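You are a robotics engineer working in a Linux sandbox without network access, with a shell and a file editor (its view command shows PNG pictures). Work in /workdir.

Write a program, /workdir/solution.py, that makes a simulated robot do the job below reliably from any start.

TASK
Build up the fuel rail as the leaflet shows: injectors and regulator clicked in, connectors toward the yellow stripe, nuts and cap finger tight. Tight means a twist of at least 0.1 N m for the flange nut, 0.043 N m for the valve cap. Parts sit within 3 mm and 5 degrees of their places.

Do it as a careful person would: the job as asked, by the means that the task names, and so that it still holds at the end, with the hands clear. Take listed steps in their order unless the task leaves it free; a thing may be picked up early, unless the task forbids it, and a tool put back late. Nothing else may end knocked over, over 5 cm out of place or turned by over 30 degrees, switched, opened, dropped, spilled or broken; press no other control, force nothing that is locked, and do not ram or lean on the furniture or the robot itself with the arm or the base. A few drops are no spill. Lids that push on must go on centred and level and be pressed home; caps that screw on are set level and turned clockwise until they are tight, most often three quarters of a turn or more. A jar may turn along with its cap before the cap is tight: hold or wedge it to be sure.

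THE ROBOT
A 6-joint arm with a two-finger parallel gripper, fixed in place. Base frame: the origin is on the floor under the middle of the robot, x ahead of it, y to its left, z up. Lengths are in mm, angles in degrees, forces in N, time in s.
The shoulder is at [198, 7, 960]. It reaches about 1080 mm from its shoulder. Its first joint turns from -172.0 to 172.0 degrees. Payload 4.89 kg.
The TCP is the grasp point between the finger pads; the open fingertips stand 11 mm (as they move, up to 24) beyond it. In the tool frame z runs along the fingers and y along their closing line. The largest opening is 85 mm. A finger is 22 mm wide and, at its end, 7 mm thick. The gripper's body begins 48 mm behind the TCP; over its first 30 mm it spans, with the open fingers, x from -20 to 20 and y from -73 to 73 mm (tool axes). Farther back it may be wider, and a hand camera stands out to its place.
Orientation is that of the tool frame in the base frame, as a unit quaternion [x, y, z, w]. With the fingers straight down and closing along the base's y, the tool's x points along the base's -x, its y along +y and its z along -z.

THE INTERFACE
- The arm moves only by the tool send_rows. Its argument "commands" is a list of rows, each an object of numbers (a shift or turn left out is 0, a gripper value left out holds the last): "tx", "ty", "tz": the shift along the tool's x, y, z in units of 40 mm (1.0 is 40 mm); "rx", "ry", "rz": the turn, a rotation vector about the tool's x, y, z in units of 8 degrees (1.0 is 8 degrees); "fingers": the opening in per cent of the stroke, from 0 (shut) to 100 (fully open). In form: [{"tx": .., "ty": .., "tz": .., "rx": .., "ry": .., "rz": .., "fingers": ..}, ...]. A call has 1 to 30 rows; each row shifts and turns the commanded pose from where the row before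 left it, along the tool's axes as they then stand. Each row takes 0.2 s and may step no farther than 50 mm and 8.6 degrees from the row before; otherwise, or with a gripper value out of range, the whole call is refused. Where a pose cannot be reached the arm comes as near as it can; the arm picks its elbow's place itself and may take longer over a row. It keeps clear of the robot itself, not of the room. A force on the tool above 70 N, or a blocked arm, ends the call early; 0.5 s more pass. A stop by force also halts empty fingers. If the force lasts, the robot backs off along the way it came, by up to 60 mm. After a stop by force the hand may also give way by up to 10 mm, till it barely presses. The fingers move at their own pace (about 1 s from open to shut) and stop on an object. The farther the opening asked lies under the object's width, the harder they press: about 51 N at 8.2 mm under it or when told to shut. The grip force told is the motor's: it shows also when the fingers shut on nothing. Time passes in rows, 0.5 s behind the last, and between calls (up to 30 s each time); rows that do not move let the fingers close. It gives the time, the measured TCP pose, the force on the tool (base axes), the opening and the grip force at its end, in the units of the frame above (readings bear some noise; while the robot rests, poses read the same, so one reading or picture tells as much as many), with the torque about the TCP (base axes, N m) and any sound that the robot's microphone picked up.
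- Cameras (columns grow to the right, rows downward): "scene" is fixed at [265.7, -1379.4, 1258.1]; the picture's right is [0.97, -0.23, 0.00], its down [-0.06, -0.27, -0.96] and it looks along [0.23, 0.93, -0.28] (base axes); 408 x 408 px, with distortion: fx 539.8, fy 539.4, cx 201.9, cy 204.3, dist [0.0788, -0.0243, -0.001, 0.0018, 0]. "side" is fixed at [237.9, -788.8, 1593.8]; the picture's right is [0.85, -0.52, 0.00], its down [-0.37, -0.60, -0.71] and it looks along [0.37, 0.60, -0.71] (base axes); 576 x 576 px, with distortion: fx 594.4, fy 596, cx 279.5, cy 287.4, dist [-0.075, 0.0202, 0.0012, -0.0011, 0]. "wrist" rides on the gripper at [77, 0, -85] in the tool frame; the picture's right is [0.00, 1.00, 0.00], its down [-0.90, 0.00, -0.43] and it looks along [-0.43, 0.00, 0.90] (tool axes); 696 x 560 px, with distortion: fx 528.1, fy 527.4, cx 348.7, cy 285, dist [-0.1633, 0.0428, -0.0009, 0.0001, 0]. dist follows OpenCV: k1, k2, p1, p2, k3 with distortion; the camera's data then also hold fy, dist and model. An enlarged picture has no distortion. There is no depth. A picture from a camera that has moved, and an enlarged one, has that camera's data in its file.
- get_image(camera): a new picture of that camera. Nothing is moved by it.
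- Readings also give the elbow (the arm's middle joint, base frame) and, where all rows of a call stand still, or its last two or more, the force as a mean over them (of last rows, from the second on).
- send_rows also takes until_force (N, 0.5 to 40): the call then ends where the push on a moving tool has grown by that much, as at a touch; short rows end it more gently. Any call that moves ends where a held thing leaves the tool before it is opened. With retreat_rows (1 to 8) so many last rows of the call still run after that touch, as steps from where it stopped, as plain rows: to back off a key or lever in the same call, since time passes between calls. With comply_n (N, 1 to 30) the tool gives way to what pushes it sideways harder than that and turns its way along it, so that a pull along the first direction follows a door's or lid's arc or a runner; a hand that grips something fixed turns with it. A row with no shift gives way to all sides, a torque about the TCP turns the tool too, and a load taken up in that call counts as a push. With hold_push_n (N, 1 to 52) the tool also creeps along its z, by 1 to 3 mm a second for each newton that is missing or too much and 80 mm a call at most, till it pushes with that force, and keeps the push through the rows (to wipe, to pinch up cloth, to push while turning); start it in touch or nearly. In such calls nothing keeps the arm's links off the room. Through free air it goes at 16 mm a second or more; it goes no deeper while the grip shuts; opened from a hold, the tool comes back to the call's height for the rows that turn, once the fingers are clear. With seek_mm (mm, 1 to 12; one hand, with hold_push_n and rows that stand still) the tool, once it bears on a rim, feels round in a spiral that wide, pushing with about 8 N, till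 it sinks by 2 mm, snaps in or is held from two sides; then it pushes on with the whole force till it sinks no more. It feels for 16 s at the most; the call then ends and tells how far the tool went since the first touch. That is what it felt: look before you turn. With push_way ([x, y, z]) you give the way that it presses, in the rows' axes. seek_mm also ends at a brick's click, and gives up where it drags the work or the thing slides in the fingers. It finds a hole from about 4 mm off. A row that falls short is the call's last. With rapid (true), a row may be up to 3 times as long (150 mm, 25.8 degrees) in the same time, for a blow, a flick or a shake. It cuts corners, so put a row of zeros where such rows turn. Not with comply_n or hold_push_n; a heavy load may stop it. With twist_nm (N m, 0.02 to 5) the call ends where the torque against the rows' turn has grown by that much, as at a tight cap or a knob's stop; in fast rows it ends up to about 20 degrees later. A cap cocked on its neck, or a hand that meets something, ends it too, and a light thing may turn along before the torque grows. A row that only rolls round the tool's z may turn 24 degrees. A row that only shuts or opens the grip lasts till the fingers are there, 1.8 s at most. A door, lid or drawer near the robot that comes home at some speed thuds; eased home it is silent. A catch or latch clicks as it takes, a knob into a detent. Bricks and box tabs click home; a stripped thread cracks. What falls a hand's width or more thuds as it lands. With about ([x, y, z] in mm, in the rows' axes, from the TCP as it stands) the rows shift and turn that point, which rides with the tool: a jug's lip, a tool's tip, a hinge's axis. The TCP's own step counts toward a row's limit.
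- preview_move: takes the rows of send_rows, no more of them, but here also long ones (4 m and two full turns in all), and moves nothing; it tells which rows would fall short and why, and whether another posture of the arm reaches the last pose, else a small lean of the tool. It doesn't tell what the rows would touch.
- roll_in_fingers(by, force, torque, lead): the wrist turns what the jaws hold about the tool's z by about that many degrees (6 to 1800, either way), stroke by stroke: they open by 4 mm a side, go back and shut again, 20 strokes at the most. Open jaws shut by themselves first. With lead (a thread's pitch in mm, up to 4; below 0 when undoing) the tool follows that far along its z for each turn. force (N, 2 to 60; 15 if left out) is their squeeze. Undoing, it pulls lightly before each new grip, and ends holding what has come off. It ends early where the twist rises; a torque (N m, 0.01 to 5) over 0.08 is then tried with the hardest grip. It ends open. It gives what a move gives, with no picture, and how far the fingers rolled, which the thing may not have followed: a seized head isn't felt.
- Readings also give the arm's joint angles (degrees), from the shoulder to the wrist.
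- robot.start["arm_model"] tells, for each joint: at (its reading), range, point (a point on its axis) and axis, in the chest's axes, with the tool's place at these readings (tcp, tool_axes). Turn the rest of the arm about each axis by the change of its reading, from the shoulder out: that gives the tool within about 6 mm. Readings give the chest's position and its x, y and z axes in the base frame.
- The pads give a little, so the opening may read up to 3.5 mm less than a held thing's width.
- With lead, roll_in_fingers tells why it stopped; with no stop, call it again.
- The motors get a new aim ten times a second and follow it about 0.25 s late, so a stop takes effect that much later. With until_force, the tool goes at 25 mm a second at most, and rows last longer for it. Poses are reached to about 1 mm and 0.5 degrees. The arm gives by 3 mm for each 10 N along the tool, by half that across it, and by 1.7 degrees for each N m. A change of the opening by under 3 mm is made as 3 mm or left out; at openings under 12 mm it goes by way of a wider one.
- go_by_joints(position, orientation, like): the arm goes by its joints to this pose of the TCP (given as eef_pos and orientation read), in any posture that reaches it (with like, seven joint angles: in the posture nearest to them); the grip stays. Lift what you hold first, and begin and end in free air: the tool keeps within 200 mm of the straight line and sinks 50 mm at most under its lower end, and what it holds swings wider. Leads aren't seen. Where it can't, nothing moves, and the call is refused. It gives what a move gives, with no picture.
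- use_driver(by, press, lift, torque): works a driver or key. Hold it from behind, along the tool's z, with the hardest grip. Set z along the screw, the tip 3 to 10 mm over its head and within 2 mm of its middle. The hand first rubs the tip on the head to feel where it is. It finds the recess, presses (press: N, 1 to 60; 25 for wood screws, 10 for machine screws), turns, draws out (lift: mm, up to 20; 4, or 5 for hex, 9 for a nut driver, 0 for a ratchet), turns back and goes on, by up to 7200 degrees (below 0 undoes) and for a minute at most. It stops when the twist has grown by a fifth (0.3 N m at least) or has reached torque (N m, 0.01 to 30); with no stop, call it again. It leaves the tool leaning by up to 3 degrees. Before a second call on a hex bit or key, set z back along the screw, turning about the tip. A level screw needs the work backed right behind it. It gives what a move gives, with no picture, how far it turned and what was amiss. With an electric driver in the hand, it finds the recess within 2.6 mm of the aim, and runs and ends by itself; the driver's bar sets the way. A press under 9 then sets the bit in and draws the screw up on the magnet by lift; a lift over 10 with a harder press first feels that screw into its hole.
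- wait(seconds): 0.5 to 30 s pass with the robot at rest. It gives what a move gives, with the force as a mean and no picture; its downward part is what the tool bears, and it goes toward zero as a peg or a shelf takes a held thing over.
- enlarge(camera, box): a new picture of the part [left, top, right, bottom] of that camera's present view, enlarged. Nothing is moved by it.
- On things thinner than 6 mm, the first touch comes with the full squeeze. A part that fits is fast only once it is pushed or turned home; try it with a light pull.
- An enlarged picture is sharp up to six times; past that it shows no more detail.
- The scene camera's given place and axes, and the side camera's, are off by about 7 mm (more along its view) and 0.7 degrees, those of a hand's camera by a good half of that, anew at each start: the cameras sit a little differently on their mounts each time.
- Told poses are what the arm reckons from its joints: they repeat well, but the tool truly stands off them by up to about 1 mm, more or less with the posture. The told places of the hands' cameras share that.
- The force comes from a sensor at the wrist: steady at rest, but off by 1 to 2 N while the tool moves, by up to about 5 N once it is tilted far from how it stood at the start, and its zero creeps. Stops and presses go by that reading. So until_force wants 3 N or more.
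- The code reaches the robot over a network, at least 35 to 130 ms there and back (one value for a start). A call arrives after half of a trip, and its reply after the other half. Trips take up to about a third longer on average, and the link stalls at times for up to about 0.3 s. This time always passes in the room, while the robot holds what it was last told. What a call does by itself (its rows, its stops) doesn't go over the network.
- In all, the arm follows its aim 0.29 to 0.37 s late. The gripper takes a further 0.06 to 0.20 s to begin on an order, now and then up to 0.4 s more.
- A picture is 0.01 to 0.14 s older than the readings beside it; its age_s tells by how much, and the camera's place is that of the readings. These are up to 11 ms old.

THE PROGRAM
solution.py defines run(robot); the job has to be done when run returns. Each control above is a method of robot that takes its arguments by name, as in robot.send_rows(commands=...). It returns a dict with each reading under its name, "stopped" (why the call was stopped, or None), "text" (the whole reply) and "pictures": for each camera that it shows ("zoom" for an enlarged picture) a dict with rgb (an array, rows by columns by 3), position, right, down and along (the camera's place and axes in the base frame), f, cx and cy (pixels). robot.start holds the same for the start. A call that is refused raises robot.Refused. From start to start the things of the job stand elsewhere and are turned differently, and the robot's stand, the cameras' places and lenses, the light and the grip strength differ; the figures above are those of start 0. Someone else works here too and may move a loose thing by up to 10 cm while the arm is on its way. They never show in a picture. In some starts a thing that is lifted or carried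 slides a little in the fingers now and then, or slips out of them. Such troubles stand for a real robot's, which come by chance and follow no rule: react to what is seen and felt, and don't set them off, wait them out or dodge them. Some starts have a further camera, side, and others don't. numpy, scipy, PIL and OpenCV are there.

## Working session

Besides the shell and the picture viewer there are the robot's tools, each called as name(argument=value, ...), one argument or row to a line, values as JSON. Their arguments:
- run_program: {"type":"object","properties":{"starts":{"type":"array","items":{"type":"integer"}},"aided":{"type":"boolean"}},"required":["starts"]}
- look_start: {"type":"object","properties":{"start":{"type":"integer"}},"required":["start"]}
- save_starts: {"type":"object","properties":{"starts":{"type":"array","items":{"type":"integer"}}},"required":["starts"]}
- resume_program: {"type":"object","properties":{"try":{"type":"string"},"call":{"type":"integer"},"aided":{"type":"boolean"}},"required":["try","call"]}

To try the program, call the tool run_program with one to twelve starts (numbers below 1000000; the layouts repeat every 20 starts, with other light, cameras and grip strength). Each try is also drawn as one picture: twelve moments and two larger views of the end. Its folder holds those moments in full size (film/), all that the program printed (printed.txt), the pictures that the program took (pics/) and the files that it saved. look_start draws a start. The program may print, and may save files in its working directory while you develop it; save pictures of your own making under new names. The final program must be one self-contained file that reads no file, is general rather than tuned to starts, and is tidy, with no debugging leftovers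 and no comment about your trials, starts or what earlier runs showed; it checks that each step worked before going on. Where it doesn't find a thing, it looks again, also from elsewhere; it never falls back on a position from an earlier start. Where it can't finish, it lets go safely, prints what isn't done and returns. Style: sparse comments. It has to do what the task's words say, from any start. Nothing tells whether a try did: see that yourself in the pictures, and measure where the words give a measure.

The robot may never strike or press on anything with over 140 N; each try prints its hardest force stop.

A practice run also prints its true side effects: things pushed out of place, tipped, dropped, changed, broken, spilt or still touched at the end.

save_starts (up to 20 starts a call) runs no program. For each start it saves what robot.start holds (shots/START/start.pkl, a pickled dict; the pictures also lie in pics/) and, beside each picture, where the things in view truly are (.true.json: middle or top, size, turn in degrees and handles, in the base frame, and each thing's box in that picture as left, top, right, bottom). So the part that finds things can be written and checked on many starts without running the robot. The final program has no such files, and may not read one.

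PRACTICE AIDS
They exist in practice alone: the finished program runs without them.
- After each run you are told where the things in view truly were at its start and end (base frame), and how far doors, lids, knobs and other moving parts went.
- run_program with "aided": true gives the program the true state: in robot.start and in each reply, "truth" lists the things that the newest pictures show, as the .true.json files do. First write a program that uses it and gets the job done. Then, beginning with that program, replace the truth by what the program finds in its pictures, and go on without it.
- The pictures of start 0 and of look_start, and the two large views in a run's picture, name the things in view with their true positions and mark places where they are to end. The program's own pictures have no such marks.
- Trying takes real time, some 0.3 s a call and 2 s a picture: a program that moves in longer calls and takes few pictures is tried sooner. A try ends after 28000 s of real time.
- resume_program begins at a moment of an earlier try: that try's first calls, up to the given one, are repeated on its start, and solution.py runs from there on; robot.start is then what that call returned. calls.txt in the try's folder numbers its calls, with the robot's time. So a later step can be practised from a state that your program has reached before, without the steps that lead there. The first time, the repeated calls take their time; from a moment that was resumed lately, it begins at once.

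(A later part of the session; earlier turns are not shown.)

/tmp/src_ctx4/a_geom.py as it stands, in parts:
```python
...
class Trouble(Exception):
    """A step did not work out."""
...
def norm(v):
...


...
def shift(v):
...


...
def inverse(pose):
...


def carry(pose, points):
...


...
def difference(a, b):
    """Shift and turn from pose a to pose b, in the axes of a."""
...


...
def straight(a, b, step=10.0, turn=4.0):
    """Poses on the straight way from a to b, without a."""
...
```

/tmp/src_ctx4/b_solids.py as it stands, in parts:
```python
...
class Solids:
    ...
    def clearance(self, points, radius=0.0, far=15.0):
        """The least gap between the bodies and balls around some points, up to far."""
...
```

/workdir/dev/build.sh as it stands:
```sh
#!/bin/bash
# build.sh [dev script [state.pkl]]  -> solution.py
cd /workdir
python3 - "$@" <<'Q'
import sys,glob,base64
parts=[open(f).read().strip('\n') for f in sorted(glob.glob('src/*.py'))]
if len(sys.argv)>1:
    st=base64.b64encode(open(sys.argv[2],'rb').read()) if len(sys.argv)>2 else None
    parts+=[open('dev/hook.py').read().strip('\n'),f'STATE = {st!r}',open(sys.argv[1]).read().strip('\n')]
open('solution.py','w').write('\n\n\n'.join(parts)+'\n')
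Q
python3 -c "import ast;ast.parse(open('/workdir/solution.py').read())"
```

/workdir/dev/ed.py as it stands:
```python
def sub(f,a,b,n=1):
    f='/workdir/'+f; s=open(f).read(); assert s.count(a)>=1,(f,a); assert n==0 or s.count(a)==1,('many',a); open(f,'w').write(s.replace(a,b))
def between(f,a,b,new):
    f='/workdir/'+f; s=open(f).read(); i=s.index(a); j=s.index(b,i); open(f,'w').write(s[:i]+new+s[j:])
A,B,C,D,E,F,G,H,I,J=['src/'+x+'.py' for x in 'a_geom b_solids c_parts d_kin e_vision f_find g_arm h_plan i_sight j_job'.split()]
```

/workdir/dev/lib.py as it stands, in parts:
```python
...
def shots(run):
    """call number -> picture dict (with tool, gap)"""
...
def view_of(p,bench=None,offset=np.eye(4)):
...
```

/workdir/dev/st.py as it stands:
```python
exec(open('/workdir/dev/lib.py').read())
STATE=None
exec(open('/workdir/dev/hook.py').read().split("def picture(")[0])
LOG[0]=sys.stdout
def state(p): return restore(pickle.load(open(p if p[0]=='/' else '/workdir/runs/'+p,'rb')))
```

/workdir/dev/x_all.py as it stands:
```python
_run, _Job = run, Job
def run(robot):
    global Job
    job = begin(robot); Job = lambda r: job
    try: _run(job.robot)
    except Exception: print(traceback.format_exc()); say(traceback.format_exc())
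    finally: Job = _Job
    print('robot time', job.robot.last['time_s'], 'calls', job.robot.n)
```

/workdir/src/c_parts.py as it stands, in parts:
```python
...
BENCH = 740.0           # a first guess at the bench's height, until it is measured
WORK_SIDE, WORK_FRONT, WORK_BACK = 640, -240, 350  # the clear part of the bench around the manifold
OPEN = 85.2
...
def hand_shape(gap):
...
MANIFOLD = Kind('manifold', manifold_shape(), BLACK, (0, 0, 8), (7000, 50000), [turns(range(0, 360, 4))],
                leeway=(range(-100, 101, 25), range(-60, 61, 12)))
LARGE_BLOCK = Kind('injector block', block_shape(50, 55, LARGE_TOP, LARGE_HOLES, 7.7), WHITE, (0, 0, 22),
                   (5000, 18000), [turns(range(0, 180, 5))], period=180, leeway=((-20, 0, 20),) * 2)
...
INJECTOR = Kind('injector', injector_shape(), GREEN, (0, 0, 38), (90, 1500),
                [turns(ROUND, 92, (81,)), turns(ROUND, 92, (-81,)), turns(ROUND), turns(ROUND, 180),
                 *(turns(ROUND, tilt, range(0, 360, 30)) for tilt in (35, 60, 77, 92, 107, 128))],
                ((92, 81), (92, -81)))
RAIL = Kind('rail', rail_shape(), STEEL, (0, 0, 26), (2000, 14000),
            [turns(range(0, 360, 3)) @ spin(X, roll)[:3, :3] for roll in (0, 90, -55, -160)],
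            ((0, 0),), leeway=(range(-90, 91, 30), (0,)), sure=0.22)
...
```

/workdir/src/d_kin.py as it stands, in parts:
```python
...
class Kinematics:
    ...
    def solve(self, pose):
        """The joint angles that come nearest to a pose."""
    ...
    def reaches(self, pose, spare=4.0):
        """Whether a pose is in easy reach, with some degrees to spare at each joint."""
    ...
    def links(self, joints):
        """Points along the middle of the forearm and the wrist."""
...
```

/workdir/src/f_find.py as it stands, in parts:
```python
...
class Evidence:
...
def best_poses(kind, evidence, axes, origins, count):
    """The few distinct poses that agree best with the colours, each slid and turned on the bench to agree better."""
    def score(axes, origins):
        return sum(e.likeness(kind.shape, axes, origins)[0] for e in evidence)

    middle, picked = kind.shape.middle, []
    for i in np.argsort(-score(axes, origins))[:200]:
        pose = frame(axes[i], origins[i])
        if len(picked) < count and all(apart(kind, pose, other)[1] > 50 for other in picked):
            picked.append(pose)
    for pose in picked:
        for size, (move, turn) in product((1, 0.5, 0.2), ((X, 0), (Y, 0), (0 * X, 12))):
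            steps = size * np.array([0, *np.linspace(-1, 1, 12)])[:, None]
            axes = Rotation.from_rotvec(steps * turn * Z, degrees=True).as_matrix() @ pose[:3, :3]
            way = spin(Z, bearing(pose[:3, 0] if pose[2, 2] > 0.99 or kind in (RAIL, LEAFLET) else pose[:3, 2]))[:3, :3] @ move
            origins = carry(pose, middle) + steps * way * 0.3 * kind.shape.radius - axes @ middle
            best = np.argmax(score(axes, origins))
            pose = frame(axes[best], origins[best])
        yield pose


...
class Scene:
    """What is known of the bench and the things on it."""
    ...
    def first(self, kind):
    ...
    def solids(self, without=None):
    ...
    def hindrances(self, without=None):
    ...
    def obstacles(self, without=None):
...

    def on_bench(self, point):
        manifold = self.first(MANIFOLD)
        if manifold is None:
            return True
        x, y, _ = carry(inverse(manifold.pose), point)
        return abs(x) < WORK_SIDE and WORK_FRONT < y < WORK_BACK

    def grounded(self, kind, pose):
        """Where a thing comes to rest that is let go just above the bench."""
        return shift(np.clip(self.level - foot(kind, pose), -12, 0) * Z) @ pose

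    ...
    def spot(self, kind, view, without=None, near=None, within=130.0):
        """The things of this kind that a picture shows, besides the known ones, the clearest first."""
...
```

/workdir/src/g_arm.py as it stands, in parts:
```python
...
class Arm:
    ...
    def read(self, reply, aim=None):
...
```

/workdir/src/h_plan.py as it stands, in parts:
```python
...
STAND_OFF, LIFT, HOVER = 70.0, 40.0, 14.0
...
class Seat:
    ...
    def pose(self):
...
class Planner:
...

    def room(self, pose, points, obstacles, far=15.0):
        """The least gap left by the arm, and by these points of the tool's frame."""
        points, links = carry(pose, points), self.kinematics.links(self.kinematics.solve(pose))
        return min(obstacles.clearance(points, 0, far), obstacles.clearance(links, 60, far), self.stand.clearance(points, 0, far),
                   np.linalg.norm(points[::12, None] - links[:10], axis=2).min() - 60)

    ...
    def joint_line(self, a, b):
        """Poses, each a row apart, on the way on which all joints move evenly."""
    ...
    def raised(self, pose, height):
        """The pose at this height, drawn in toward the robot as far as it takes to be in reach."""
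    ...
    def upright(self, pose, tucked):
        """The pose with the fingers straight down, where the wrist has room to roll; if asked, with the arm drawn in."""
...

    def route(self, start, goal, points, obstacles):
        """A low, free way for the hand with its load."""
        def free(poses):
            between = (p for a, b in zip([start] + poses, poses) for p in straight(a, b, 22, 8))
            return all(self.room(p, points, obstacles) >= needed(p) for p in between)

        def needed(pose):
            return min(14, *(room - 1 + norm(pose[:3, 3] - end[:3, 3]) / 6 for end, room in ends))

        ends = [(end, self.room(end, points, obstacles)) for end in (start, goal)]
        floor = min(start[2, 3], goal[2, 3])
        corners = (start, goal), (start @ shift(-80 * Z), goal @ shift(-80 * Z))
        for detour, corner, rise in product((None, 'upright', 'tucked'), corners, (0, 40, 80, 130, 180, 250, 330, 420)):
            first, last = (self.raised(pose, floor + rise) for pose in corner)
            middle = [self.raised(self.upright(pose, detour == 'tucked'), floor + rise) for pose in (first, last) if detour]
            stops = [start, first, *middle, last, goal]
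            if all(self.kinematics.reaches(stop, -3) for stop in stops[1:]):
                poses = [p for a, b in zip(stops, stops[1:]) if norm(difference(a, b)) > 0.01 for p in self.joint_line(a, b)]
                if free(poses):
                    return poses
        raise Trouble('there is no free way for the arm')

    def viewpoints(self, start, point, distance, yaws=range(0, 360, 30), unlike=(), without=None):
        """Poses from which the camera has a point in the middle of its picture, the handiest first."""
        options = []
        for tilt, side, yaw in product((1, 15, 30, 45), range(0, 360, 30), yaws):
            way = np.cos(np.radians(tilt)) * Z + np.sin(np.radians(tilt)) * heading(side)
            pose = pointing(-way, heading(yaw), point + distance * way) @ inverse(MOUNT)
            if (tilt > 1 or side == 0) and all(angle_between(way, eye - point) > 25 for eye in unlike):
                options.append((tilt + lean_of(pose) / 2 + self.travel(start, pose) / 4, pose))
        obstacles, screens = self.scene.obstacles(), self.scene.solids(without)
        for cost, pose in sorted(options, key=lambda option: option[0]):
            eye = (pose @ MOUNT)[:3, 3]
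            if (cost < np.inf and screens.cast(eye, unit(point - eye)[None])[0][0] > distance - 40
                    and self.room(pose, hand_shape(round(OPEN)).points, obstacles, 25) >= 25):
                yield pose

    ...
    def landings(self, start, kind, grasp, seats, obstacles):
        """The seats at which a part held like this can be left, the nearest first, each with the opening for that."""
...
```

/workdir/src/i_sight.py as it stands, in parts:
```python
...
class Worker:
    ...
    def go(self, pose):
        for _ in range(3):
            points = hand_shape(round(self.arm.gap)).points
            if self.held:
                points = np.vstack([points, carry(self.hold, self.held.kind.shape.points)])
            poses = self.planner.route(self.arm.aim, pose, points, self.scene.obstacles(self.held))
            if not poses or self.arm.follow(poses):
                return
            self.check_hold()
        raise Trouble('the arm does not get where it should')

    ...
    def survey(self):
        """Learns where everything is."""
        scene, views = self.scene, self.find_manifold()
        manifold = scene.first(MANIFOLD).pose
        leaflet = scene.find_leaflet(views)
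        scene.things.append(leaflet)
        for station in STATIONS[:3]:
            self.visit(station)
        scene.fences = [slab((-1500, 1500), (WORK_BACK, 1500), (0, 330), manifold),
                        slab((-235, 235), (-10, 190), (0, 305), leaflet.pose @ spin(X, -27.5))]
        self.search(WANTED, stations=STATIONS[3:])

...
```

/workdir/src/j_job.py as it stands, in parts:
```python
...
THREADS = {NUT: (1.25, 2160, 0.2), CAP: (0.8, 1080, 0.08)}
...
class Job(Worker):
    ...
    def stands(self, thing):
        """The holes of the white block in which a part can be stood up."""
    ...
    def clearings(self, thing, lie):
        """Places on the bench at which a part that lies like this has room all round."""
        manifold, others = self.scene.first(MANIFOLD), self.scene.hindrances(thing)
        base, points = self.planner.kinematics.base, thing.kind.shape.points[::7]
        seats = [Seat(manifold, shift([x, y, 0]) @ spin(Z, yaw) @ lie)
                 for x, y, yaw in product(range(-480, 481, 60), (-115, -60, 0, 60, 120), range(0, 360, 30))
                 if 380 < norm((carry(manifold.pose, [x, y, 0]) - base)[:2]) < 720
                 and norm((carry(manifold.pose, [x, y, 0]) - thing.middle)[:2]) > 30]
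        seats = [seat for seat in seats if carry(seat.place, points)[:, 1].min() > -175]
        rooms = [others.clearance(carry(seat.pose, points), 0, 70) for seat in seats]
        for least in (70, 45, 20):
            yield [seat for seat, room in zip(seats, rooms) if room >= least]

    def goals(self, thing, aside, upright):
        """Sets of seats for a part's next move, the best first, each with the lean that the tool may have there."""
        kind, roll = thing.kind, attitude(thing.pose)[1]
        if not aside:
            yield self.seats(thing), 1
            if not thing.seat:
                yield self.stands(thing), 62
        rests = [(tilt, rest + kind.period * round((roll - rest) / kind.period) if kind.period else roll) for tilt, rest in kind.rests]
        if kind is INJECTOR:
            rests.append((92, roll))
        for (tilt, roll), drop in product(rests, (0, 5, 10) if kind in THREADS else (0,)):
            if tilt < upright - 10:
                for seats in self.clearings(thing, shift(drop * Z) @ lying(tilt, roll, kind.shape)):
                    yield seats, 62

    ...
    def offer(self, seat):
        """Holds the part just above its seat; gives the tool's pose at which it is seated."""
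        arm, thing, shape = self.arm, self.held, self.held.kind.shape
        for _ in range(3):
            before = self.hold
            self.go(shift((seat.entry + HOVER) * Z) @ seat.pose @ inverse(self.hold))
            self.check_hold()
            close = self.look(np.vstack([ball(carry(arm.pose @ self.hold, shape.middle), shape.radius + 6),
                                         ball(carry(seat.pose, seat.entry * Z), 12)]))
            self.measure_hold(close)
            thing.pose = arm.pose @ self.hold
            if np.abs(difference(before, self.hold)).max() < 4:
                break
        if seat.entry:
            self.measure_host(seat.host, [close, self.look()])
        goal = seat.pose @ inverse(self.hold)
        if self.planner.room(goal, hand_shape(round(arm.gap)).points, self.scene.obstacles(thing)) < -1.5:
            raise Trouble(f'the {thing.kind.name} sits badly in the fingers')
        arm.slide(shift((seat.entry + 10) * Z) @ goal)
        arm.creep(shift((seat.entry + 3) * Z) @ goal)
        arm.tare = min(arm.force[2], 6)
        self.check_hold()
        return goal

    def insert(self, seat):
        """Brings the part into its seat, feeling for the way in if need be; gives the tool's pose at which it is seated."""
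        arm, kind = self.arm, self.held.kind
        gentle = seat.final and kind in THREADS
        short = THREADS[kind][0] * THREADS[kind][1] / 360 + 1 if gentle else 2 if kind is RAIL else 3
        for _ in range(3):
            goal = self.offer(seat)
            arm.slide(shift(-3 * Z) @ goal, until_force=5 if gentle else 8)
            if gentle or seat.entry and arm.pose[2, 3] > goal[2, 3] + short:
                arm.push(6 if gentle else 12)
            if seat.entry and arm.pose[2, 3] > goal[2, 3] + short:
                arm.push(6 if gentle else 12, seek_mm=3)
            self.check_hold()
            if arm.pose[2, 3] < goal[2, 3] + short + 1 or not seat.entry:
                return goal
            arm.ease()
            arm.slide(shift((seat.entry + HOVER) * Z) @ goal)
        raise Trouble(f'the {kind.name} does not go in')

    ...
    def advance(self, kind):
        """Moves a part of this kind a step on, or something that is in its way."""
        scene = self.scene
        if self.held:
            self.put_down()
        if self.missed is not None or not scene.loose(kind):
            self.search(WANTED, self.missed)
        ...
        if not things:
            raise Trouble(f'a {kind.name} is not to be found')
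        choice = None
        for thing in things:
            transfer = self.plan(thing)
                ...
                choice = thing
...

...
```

```bash
cd /workdir && echo S15; sed -n '/^38[3-9] /,/^40[0-3] /p' runs/021_start15/log.txt | cut -c1-230 | head -32; echo S13; sed -n '/^## checkpoint 25/,/^## checkpoint 32/p' runs/021_start13/log.txt | cut -c1-200 | tail -9; sed -n '/^## checkpoint 32/,/^  plan/p' runs/021_start13/log.txt | cut -c1-200; grep "^29[6-9] \|^30[0-3] " runs/021_start13/log.txt | cut -c1-330
```

```text
S15
383 1017.6 rows commands=2 -> [610.3, -147.1, 936.3] F [2.3, 1.7, 17.9] gap 10.4 0.6  | 
384 1018.6 rows commands=2 -> [609.9, -146.9, 936.4] F [1.8, 0.5, 5.0] gap 10.4 0.0  | 
385 1020.2 rows commands=2 -> [609.6, -146.9, 936.5] F [0.4, 0.4, 1.6] gap 13.1 0.1 STOP | stopped in row 2: the held thing left the tool; the commanded pose is now the measured one
386 1021.4 rows commands=3 -> [608.4, -146.3, 966.1] F [-0.2, 0.5, 0.0] gap 13.1 0.1  | 
## checkpoint 386
  plan valve cap w 15.7 at [ 0.   -0.   28.46] leans 5 0 open 29.7 29.7 rail [-125.     0.    38.3] 0.1s
  plan valve cap w 15.7 at [ 0.   -0.   28.46] leans 5 0 open 29.7 29.7 rail [-125.     0.    38.3] 0.1s
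387 1022.9 rows commands=[29.7] -> [609.3, -146.4, 966.2] F [-0.1, 0.5, 0.2] gap 29.1 0.0  | 
388 1025.8 rows commands=11 -> [620.7, -414.2, 838.1] F [-0.3, 0.2, 0.8] gap 29.1 0.0  | 
  locate 389 valve cap q 0.93 moved [ 0.61  0.44 -0.65] [ 0.55 -4.97 -0.02] foot 738.9 tilt 0.0 0.4s
  plan valve cap w 15.7 at [ 0.   -0.   28.46] leans 0 0 open 29.7 29.7 rail [-125.     0.    38.3] 0.1s
390 1027.6 rows commands=3 -> [614.2, -415.4, 818.0] F [0.1, 0.5, 0.6] gap 29.1 0.2  | 
391 1030.5 rows commands=4 until_force=8 -> [614.0, -414.9, 767.6] F [-0.4, 0.2, 1.1] gap 29.1 0.2  | 
392 1031.9 rows commands=[0.0] -> [614.0, -414.9, 767.7] F [-0.3, 0.6, 1.1] gap 16.0 43.7  | 
393 1033.2 rows commands=3 -> [614.0, -415.1, 808.1] F [0.0, 0.2, -0.4] gap 16.0 43.2  | 
394 1038.0 rows commands=20 -> [608.4, 103.9, 921.7] F [0.3, 0.9, 0.5] gap 16.0 43.4  | 
  hold 395 q 0.70 shift [-0.32 -0.09  0.11] foot [-0.37 -0.05  0.11] turn [-0.27 -0.33 -0.  ]
  host 396 rail q 0.77 [-0.39  0.87  0.5   0.    0.    0.07] z 834.93
397 1039.4 rows commands=2 -> [609.7, 104.7, 919.1] F [-0.6, 0.1, 0.9] gap 16.0 44.0  | 
398 1040.6 rows commands=3 -> [609.7, 104.7, 911.9] F [-0.2, 0.4, 0.5] gap 16.0 43.5  | 
  above [0.2  0.57 9.77] lean 0.6
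399 1041.8 rows commands=2 until_force=5 -> [609.9, 104.5, 905.1] F [-0.3, 0.3, 0.9] gap 16.0 44.0 STOP | stopped in row 2: touch
400 1044.1 rows commands=8 hold_push_n=6 -> [609.8, 104.5, 905.1] F [-1.0, 0.2, 5.3] gap 16.0 43.5  | 
S13
27 56.1 rows commands=13 -> [845.6, 147.9, 826.2] F [-0.4, -0.8, -0.8] gap 48.4 0.1  | 
  locate 28 injector q 0.69 moved [ 1.07 -1.6   0.  ] [ 0.03 -0.19  0.01] foot 737.9 tilt 92.0 3.2s
  plan injector w 34.1 at [ 4.17 19.1  45.24] leans 32 60 open 48.1 39.1 injector block [-25.  -30.    8.8] 0.1s
29 60.9 rows commands=3 -> [852.8, 137.1, 809.1] F [-0.4, -0.6, -0.9] gap 48.4 0.0  | 
30 63.9 rows commands=4 until_force=8 -> [868.5, 115.7, 766.8] F [-0.4, -0.6, -0.7] gap 48.4 0.0  | 
31 65.4 rows commands=[0.0] -> [868.4, 115.8, 766.8] F [-0.2, -0.3, -0.4] gap 34.1 43.0  | 
32 67.0 rows commands=4 -> [868.3, 115.6, 807.2] F [-0.5, -0.8, -1.8] gap 34.1 43.1  | 
#! Trouble there is no free way for the arm
## checkpoint 32
## checkpoint 32
33 72.9 rows commands=3 until_force=30 -> [868.2, 115.5, 846.6] F [-0.5, -0.5, -1.8] gap 34.1 42.4  | 
34 76.3 rows commands=11 -> [548.6, 270.2, 792.5] F [1.6, -0.6, -1.8] gap 34.1 42.6  | 
35 78.4 rows commands=4 until_force=5 -> [548.5, 270.5, 766.7] F [1.8, -0.8, 0.0] gap 34.1 42.8 STOP | stopped in row 3: touch
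36 80.0 wait seconds=1.0 -> [548.4, 270.4, 766.8] F [1.4, -0.8, -0.7] gap 34.1 42.9  | 
37 81.4 rows commands=[44.1] -> [548.4, 270.4, 766.8] F [1.4, -1.0, -1.0] gap 44.3 0.1  | 
38 83.2 rows commands=5 -> [563.9, 304.2, 825.6] F [1.5, -0.8, -1.9] gap 44.3 0.0  | 
  plan injector w 34.1 at [ 4.17 19.1  45.24] leans 32 60 open 48.1 48.1 injector block [25.  30.   8.8] 0.1s
## checkpoint 322
  plan regulator w 37 at [ 0.    0.   37.56] leans 0 0 open 51 51 rail [125.    0.   36.8] 0.1s
296 886.7 roll_in_fingers by=360 force=20 torque=0.2 lead=1.25 -> [687.6, -149.9, 898.3] F [0.4, 0.1, -0.2] gap 20.1 0.0  | fingers rolled: 360.0 strokes: 4
297 887.8 rows commands=2 -> [687.6, -150.0, 898.2] F [0.3, 0.6, -0.3] gap 20.1 0.1  | 
298 926.9 roll_in_fingers by=360 force=20 torque=0.2 lead=1.25 -> [688.1, -150.1, 896.0] F [0.5, 0.1, -0.2] gap 20.8 0.0 STOP | fingers rolled: 330.0 strokes: 5 stopped: it turns too hard, or the strokes slip, at about 0.19 N m
299 928.0 rows commands=2 -> [688.0, -150.3, 897.0] F [0.6, 0.1, -0.4] gap 20.8 0.2  | 
300 942.0 roll_in_fingers by=360 force=20 torque=0.2 lead=1.25 -> [688.0, -150.4, 896.9] F [0.5, 0.0, -0.1] gap 23.2 0.1 STOP | fingers rolled: 27.0 strokes: 2 stopped: the twist at the wrist rose to the torque asked for
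301 943.2 rows commands=2 -> [688.0, -150.4, 896.9] F [0.3, 0.2, -0.3] gap 23.2 0.1  | 
302 955.9 roll_in_fingers by=360 force=20 torque=0.2 lead=1.25 -> [688.1, -150.3, 896.9] F [0.0, -0.1, -0.5] gap 21.1 0.0 STOP | fingers rolled: 0.0 strokes: 2 stopped: the twist at the wrist rose to the torque asked for
303 957.0 rows commands=2 -> [688.1, -150.3, 896.9] F [0.1, 0.1, -0.5] gap 21.1 0.1  | 
```

```bash
cd /workdir && echo S10; sed -n '/^## checkpoint 290/,/^311 /p' runs/021_start10/log.txt | cut -c1-210; echo S1; sed -n '/^## checkpoint 275/,/^288 /p' runs/021_start1/log.txt | cut -c1-200
```

```text
S10
## checkpoint 290
  plan regulator w 37 at [-15.11  -4.05  34.03] leans 33 60 open 51 51 regulator block [0.  0.  7.7] 0.1s
  plan regulator w 37 at [-15.11  -4.05  34.03] leans 33 60 open 51 51 regulator block [0.  0.  7.7] 0.1s
291 845.7 rows commands=[51.0] -> [587.4, -0.3, 967.1] F [0.7, -0.1, -0.3] gap 51.2 0.0  | 
292 849.6 rows commands=16 -> [410.6, -143.0, 830.3] F [0.2, -1.6, 1.6] gap 51.2 0.0  | 
  locate 293 regulator q 0.60 moved [ 1.13 -1.22 -0.  ] [ 0.16 -0.   -0.  ] foot 738.4 tilt 90.0 1.2s
  plan regulator w 37 at [-15.11  -4.05  34.03] leans 33 60 open 51 51 regulator block [0.  0.  7.7] 0.1s
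294 852.3 rows commands=3 -> [413.7, -154.8, 814.0] F [-0.5, -0.7, 1.8] gap 51.2 0.1  | 
295 855.2 rows commands=4 until_force=8 -> [419.5, -181.3, 771.7] F [0.2, -0.7, 1.9] gap 51.2 0.1  | 
296 857.4 rows commands=[0.0] -> [419.3, -181.7, 771.8] F [-0.1, -1.0, 1.1] gap 35.6 47.8  | 
297 858.9 rows commands=4 -> [419.2, -182.0, 811.9] F [-0.4, -0.6, 0.9] gap 35.6 47.7  | 
298 865.7 rows commands=30 -> [595.8, -333.2, 934.0] F [0.7, 0.3, 0.3] gap 35.6 47.7  | 
299 867.4 rows commands=5 -> [595.5, -333.2, 804.1] F [1.0, -0.1, 0.0] gap 35.6 48.1  | 
  hold 300 q 0.65 shift [ 0.95  0.23 -0.86] foot [ 0.61  0.12 -1.46] turn [ 0.13 -1.58  0.23]
  host 301 regulator block q 0.51 [ 0.02  0.11  0.02 -0.   -0.   -0.2 ] z 738.41
#! Trouble the regulator sits badly in the fingers
## checkpoint 301
302 870.2 rows commands=4 until_force=30 -> [595.6, -333.1, 844.4] F [0.9, -0.1, -0.6] gap 35.6 47.4  | 
303 872.8 rows commands=6 -> [547.6, -483.0, 797.2] F [0.9, 0.3, 0.1] gap 35.6 47.5  | 
304 874.8 rows commands=4 until_force=5 -> [547.5, -482.9, 772.3] F [0.4, -0.3, 1.4] gap 35.6 47.2 STOP | stopped in row 3: touch
305 876.4 wait seconds=1.0 -> [547.5, -482.9, 772.3] F [0.9, -0.5, 0.9] gap 35.6 47.7  | 
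306 877.5 rows commands=[45.6] -> [547.5, -482.9, 772.3] F [1.1, -0.2, 0.6] gap 45.6 0.0  | 
307 879.2 rows commands=5 -> [495.5, -452.4, 807.0] F [0.9, -0.1, 1.0] gap 45.6 0.0  | 
  plan regulator w 37 at [ 0.    0.   37.56] leans 2 0 open 51 51 rail [125.    0.   36.8] 0.1s
  plan regulator w 37 at [ 0.    0.   37.56] leans 2 0 open 51 51 rail [125.    0.   36.8] 0.1s
308 880.4 rows commands=[51.0] -> [495.6, -452.5, 807.0] F [0.9, -0.4, 0.8] gap 50.8 0.0  | 
309 883.7 rows commands=13 -> [562.6, -491.7, 846.0] F [0.2, -0.9, 0.2] gap 50.8 0.0  | 
  locate 310 regulator q 0.70 moved [-2.01  0.93 -0.1 ] [ 0.25 -1.64 -0.  ] foot 738.4 tilt 0.0 1.2s
  plan regulator w 37 at [ 0.    0.   37.56] leans 0 0 open 51 51 rail [125.    0.   36.8] 0.1s
311 886.4 rows commands=3 -> [558.7, -489.8, 825.7] F [0.0, -0.3, -0.1] gap 50.8 0.0  | 
S1
## checkpoint 275
  plan flange nut w 13 at [ 0.    0.   27.49] leans 0 0 open 27 27 manifold [-70.   28.  129.8] 0.1s
  plan flange nut w 13 at [ 0.    0.   27.49] leans 0 0 open 27 27 manifold [-70.   28.  129.8] 0.1s
276 669.0 rows commands=7 -> [437.9, -104.5, 836.6] F [-0.6, -0.7, 0.6] gap 27.4 0.1  | 
  locate 277 flange nut q 0.88 moved [-0.44  0.61  0.  ] [ 0.    0.   -0.14] foot 739.2 tilt 0.0 0.8s
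  plan flange nut w 13 at [ 0.    0.   27.49] leans 0 0 open 27 27 manifold [-70.   28.  129.8] 0.1s
278 671.1 rows commands=3 -> [437.8, -104.0, 816.3] F [-0.6, -0.6, 0.4] gap 27.4 0.1  | 
279 674.0 rows commands=4 until_force=8 -> [438.0, -103.8, 766.6] F [-1.3, -0.8, 0.8] gap 27.4 0.0  | 
280 675.4 rows commands=[0.0] -> [438.0, -103.8, 766.6] F [-0.9, -0.4, 1.1] gap 0.0 37.4  | 
281 676.7 rows commands=[27.0] -> [438.0, -103.8, 766.7] F [-1.0, -0.8, 0.9] gap 27.0 0.1  | 
282 678.3 rows commands=5 -> [438.4, -104.0, 836.5] F [0.0, -0.4, -0.1] gap 27.0 0.0  | 
#! Trouble the flange nut is not where the fingers sought it
## checkpoint 282
  plan flange nut w 13 at [ 0.   -0.   27.49] leans 0 0 open 27 27 manifold [-70.   28.  129.8] 0.1s
  plan flange nut w 13 at [ 0.   -0.   27.49] leans 0 0 open 27 27 manifold [-70.   28.  129.8] 0.1s
283 681.1 rows commands=10 -> [438.3, -104.0, 836.4] F [-0.1, -0.6, 0.1] gap 27.0 0.0  | 
  locate 284 flange nut q 0.00 moved [0. 0. 0.] [0. 0. 0.] foot 739.2 tilt 0.0 0.1s
#! Trouble the flange nut is not where it was
## checkpoint 284
285 683.3 rows commands=7 -> [486.9, -104.4, 1047.2] F [-0.5, -0.2, 0.5] gap 27.0 0.1  | 
  scan 287 new [('flange nut', np.float64(0.85))] gone [] 0.8s
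  plan flange nut w 13 at [-0.    0.   27.49] leans 0 0 open 27 27 manifold [-70.   28.  129.8] 0.1s
  plan flange nut w 13 at [-0.    0.   27.49] leans 0 0 open 27 27 manifold [-70.   28.  129.8] 0.1s
288 689.4 rows commands=22 -> [516.9, -55.6, 836.9] F [-0.4, -0.3, 1.0] gap 27.0 0.1  | 
```

```bash
cd /workdir && cat > /tmp/t.py <<'E'
exec(open('/workdir/dev/st.py').read())
j0=state('021_start13/state_25.pkl'); job=state('021_start13/state_32.pkl'); P=job.planner; K=P.kinematics; th=job.held
grasp=th.tried[-1]; blk=job.scene.first(LARGE_BLOCK)
seats=[s for s in job.stands(th) if abs(s.place[0,3]+25)<1 and abs(s.place[1,3]+30)<1]
seat,rel=next(P.landings(th.pose@grasp.tool,INJECTOR,grasp,seats,job.scene.hindrances(th)))
goal=shift((seat.entry+HOVER)*Z)@seat.pose@inverse(job.hold); start=job.arm.aim
print(rel,K.solve(start),K.solve(goal),K.solve(goal@shift(-80*Z)))
pts=np.vstack([hand_shape(34).points,carry(job.hold,INJECTOR.shape.points)]); ob=job.scene.obstacles(th)
def who(p):
    L=K.links(K.solve(p)); q=carry(p,pts)
    c={t.kind.name:min(t.solids.clearance(q),t.solids.clearance(L,60)) for t in job.scene.things if t is not th}
    for i,f in enumerate(job.scene.fences): c['fence%d'%i]=min(f.clearance(q),f.clearance(L,60))
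    c['self']=np.linalg.norm(q[::12,None]-L[:10],axis=2).min()-60
    k=min(c,key=c.get); return k,round(c[k],1)
print(who(start),who(goal))
for h in (0,10,20,40,80,130): print(h,who(shift(h*Z)@goal),who(shift(h*Z)@goal@shift(-80*Z)),K.reaches(shift(h*Z)@goal), who(shift(h*Z)@start),K.reaches(shift(h*Z)@start))
E
python3 /tmp/t.py
```

```text
39.1 [  6.65  53.42  72.65 142.97 117.58  56.71] [ 18.82  47.1   88.83 119.83 148.49 -71.43] [ 24.4   45.63  81.36 102.65 146.56 -61.67]
('manifold', 15.0) ('self', np.float64(3.2))
0 ('self', np.float64(3.2)) ('self', np.float64(-6.3)) True ('manifold', 15.0) True
10 ('self', np.float64(3.2)) ('self', np.float64(-6.3)) True ('manifold', 15.0) True
20 ('self', np.float64(3.2)) ('self', np.float64(-6.3)) True ('manifold', 15.0) True
40 ('self', np.float64(3.2)) ('self', np.float64(-6.3)) True ('manifold', 15.0) True
80 ('self', np.float64(3.2)) ('self', np.float64(-6.3)) True ('manifold', 15.0) True
130 ('self', np.float64(3.2)) ('self', np.float64(-6.3)) True ('manifold', 15.0) True
```

```bash
cd /workdir && python3 - <<'E'
exec(open('dev/ed.py').read())
sub(H,"def room(self, pose, points, obstacles, far=15.0):","def room(self, pose, points, obstacles, far=15.0, forearm=70.0):")
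sub(H,"axis=2).min() - 60)","axis=2).min() - forearm)")
between(H,"    def route(","    def viewpoints(",'''    def route(self, start, goal, points, obstacles, loaded):
        """A low, free way for the hand; with a load, one that stays over the bench if there is any."""
        def room(pose):
            return self.room(pose, points, obstacles, forearm=50)

        def free(poses):
            between = (p for a, b in zip([start] + poses, poses) for p in straight(a, b, 22, 8))
            return all(room(p) >= min(14, *(gap - 1 + norm((p - end)[:3, 3]) / 6 for end, gap in ends)) for p in between)

        ends, floor = [(end, room(end)) for end in (start, goal)], min(start[2, 3], goal[2, 3])
        corners = (start, goal), (start @ shift(-80 * Z), goal @ shift(-80 * Z))
        for guarded, detour, corner, rise in product((True, False) if loaded else (False,), (None, 'upright', 'tucked'),
                                                     corners, (0, 40, 80, 130, 180, 250, 330, 420)):
            first, last = (self.raised(pose, floor + rise) for pose in corner)
            middle = [self.raised(self.upright(pose, detour == 'tucked'), floor + rise) for pose in (first, last) if detour]
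            stops = [start, first, *middle, last, goal]
            if all(self.kinematics.reaches(stop, -3) for stop in stops[1:]):
                poses = [p for a, b in zip(stops, stops[1:]) if norm(difference(a, b)) > 0.01 for p in self.joint_line(a, b)]
                if guarded and min(map(self.scene.inland, poses), default=70) < min(70, *map(self.scene.inland, (start, goal))) - 10:
                    continue
                if free(poses):
                    return poses
        raise Trouble('there is no free way for the arm')

''')
sub(I,"self.scene.obstacles(self.held))\n","self.scene.obstacles(self.held), self.held is not None)\n")
between(F,"    def on_bench(","    def grounded(",'''    def inland(self, pose):
        """How far inside the edges of the bench's clear part a pose lies."""
        manifold = self.first(MANIFOLD)
        if manifold is None:
            return np.inf
        x, y, _ = carry(inverse(manifold.pose), pose[:3, 3])
        return min(WORK_SIDE - abs(x), y - WORK_FRONT, WORK_BACK - y)

    def on_bench(self, point):
        return self.inland(shift(point)) > -35

''')
sub(C,"WORK_SIDE, WORK_FRONT, WORK_BACK = 640, -240, 350","WORK_SIDE, WORK_FRONT, WORK_BACK = 600, -210, 320")
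sub(I,"(WORK_BACK, 1500)","(WORK_BACK + 30, 1500)")
sub(F,"""    for i in np.argsort(-score(axes, origins))[:200]:""","""    scores = np.concatenate([score(axes[i:i + 300], origins[i:i + 300]) for i in range(0, len(axes), 300)])
    for i in np.argsort(-scores)[:200]:""")
between(J,"        seats = [seat for seat in seats if carry(seat.place, points)","    def goals(",'''        edges = [carry(seat.place, points)[:, 1].min() - WORK_FRONT for seat in seats]
        rooms = [others.clearance(carry(seat.pose, points), 0, 70) for seat in seats]
        for least, inland in ((70, 110), (70, 35), (45, 35), (20, 35)):
            yield [seat for seat, room, edge in zip(seats, rooms, edges) if room >= least and edge > inland]

''')
sub(J,"""        if self.planner.room(goal, hand_shape(round(arm.gap)).points, self.scene.obstacles(thing)) < -1.5:
""","""        deepest = goal if seat.final else shift(4 * Z) @ goal
        if self.planner.room(deepest, hand_shape(round(arm.gap)).points, self.scene.obstacles(thing), forearm=50) < -1.5:
""")
sub(J,"""        short = THREADS[kind][0] * THREADS[kind][1] / 360 + 1 if gentle else 2 if kind is RAIL else 3
""","""        short = THREADS[kind][0] * THREADS[kind][1] / 360 + 1 if gentle else 5 if kind is RAIL or not seat.final else 3
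""")
sub(J,"raise Trouble(f'a {kind.name} is not to be found')","raise Trouble(f'no loose {kind.name} is to be seen')")
E
sed -n '/def clearings/,/def goals/p' src/j_job.py; python3 /tmp/t.py | head -2; cat > /tmp/t2.py <<'E'
import resource
exec(open('/workdir/dev/st.py').read())
S=shots('021_start8'); v=view_of(S[2])
import time; t=time.time(); f=Scene().spot(MANIFOLD,v); print([t.quality for t in f],'MB',resource.getrusage(0).ru_maxrss/1e3,time.time()-t)
job=state('021_start12/state_27.pkl'); S=shots('021_start12'); job.scene.things=[t for t in job.scene.things if not t.kind.rests]
for n in [n for n in S if 8<n<27]:
    v=view_of(S[n],job.bench,job.offset)
    for k in (RAIL,INJECTOR,LARGE_BLOCK): job.scene.spot(k,v)
print('MB',resource.getrusage(0).ru_maxrss/1e3)
E
python3 /tmp/t2.py
```

```text
    def clearings(self, thing, lie):
        """Places on the bench at which a part that lies like this has room all round."""
        manifold, others = self.scene.first(MANIFOLD), self.scene.hindrances(thing)
        base, points = self.planner.kinematics.base, thing.kind.shape.points[::7]
        seats = [Seat(manifold, shift([x, y, 0]) @ spin(Z, yaw) @ lie)
                 for x, y, yaw in product(range(-480, 481, 60), (-115, -60, 0, 60, 120), range(0, 360, 30))
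                 if 380 < norm((carry(manifold.pose, [x, y, 0]) - base)[:2]) < 720
                 and norm((carry(manifold.pose, [x, y, 0]) - thing.middle)[:2]) > 30]
        edges = [carry(seat.place, points)[:, 1].min() - WORK_FRONT for seat in seats]
        rooms = [others.clearance(carry(seat.pose, points), 0, 70) for seat in seats]
        for least, inland in ((70, 110), (70, 35), (45, 35), (20, 35)):
            yield [seat for seat, room, edge in zip(seats, rooms, edges) if room >= least and edge > inland]

    def goals(self, thing, aside, upright):
48.1 [  6.65  53.42  72.65 142.97 117.58  56.71] [-17.91  49.1   75.53  75.52  50.08  28.93] [-21.82  51.23  64.18  64.31  53.08  25.73]
('manifold', 15.0) ('injector block', 14.0)
[np.float64(0.34974798669996515), np.float64(0.0)] MB 170.284 1.4574391841888428
MB 193.544
```

```bash
cd /workdir
dev/build.sh dev/x_all.py
```

```text
(no output)
```

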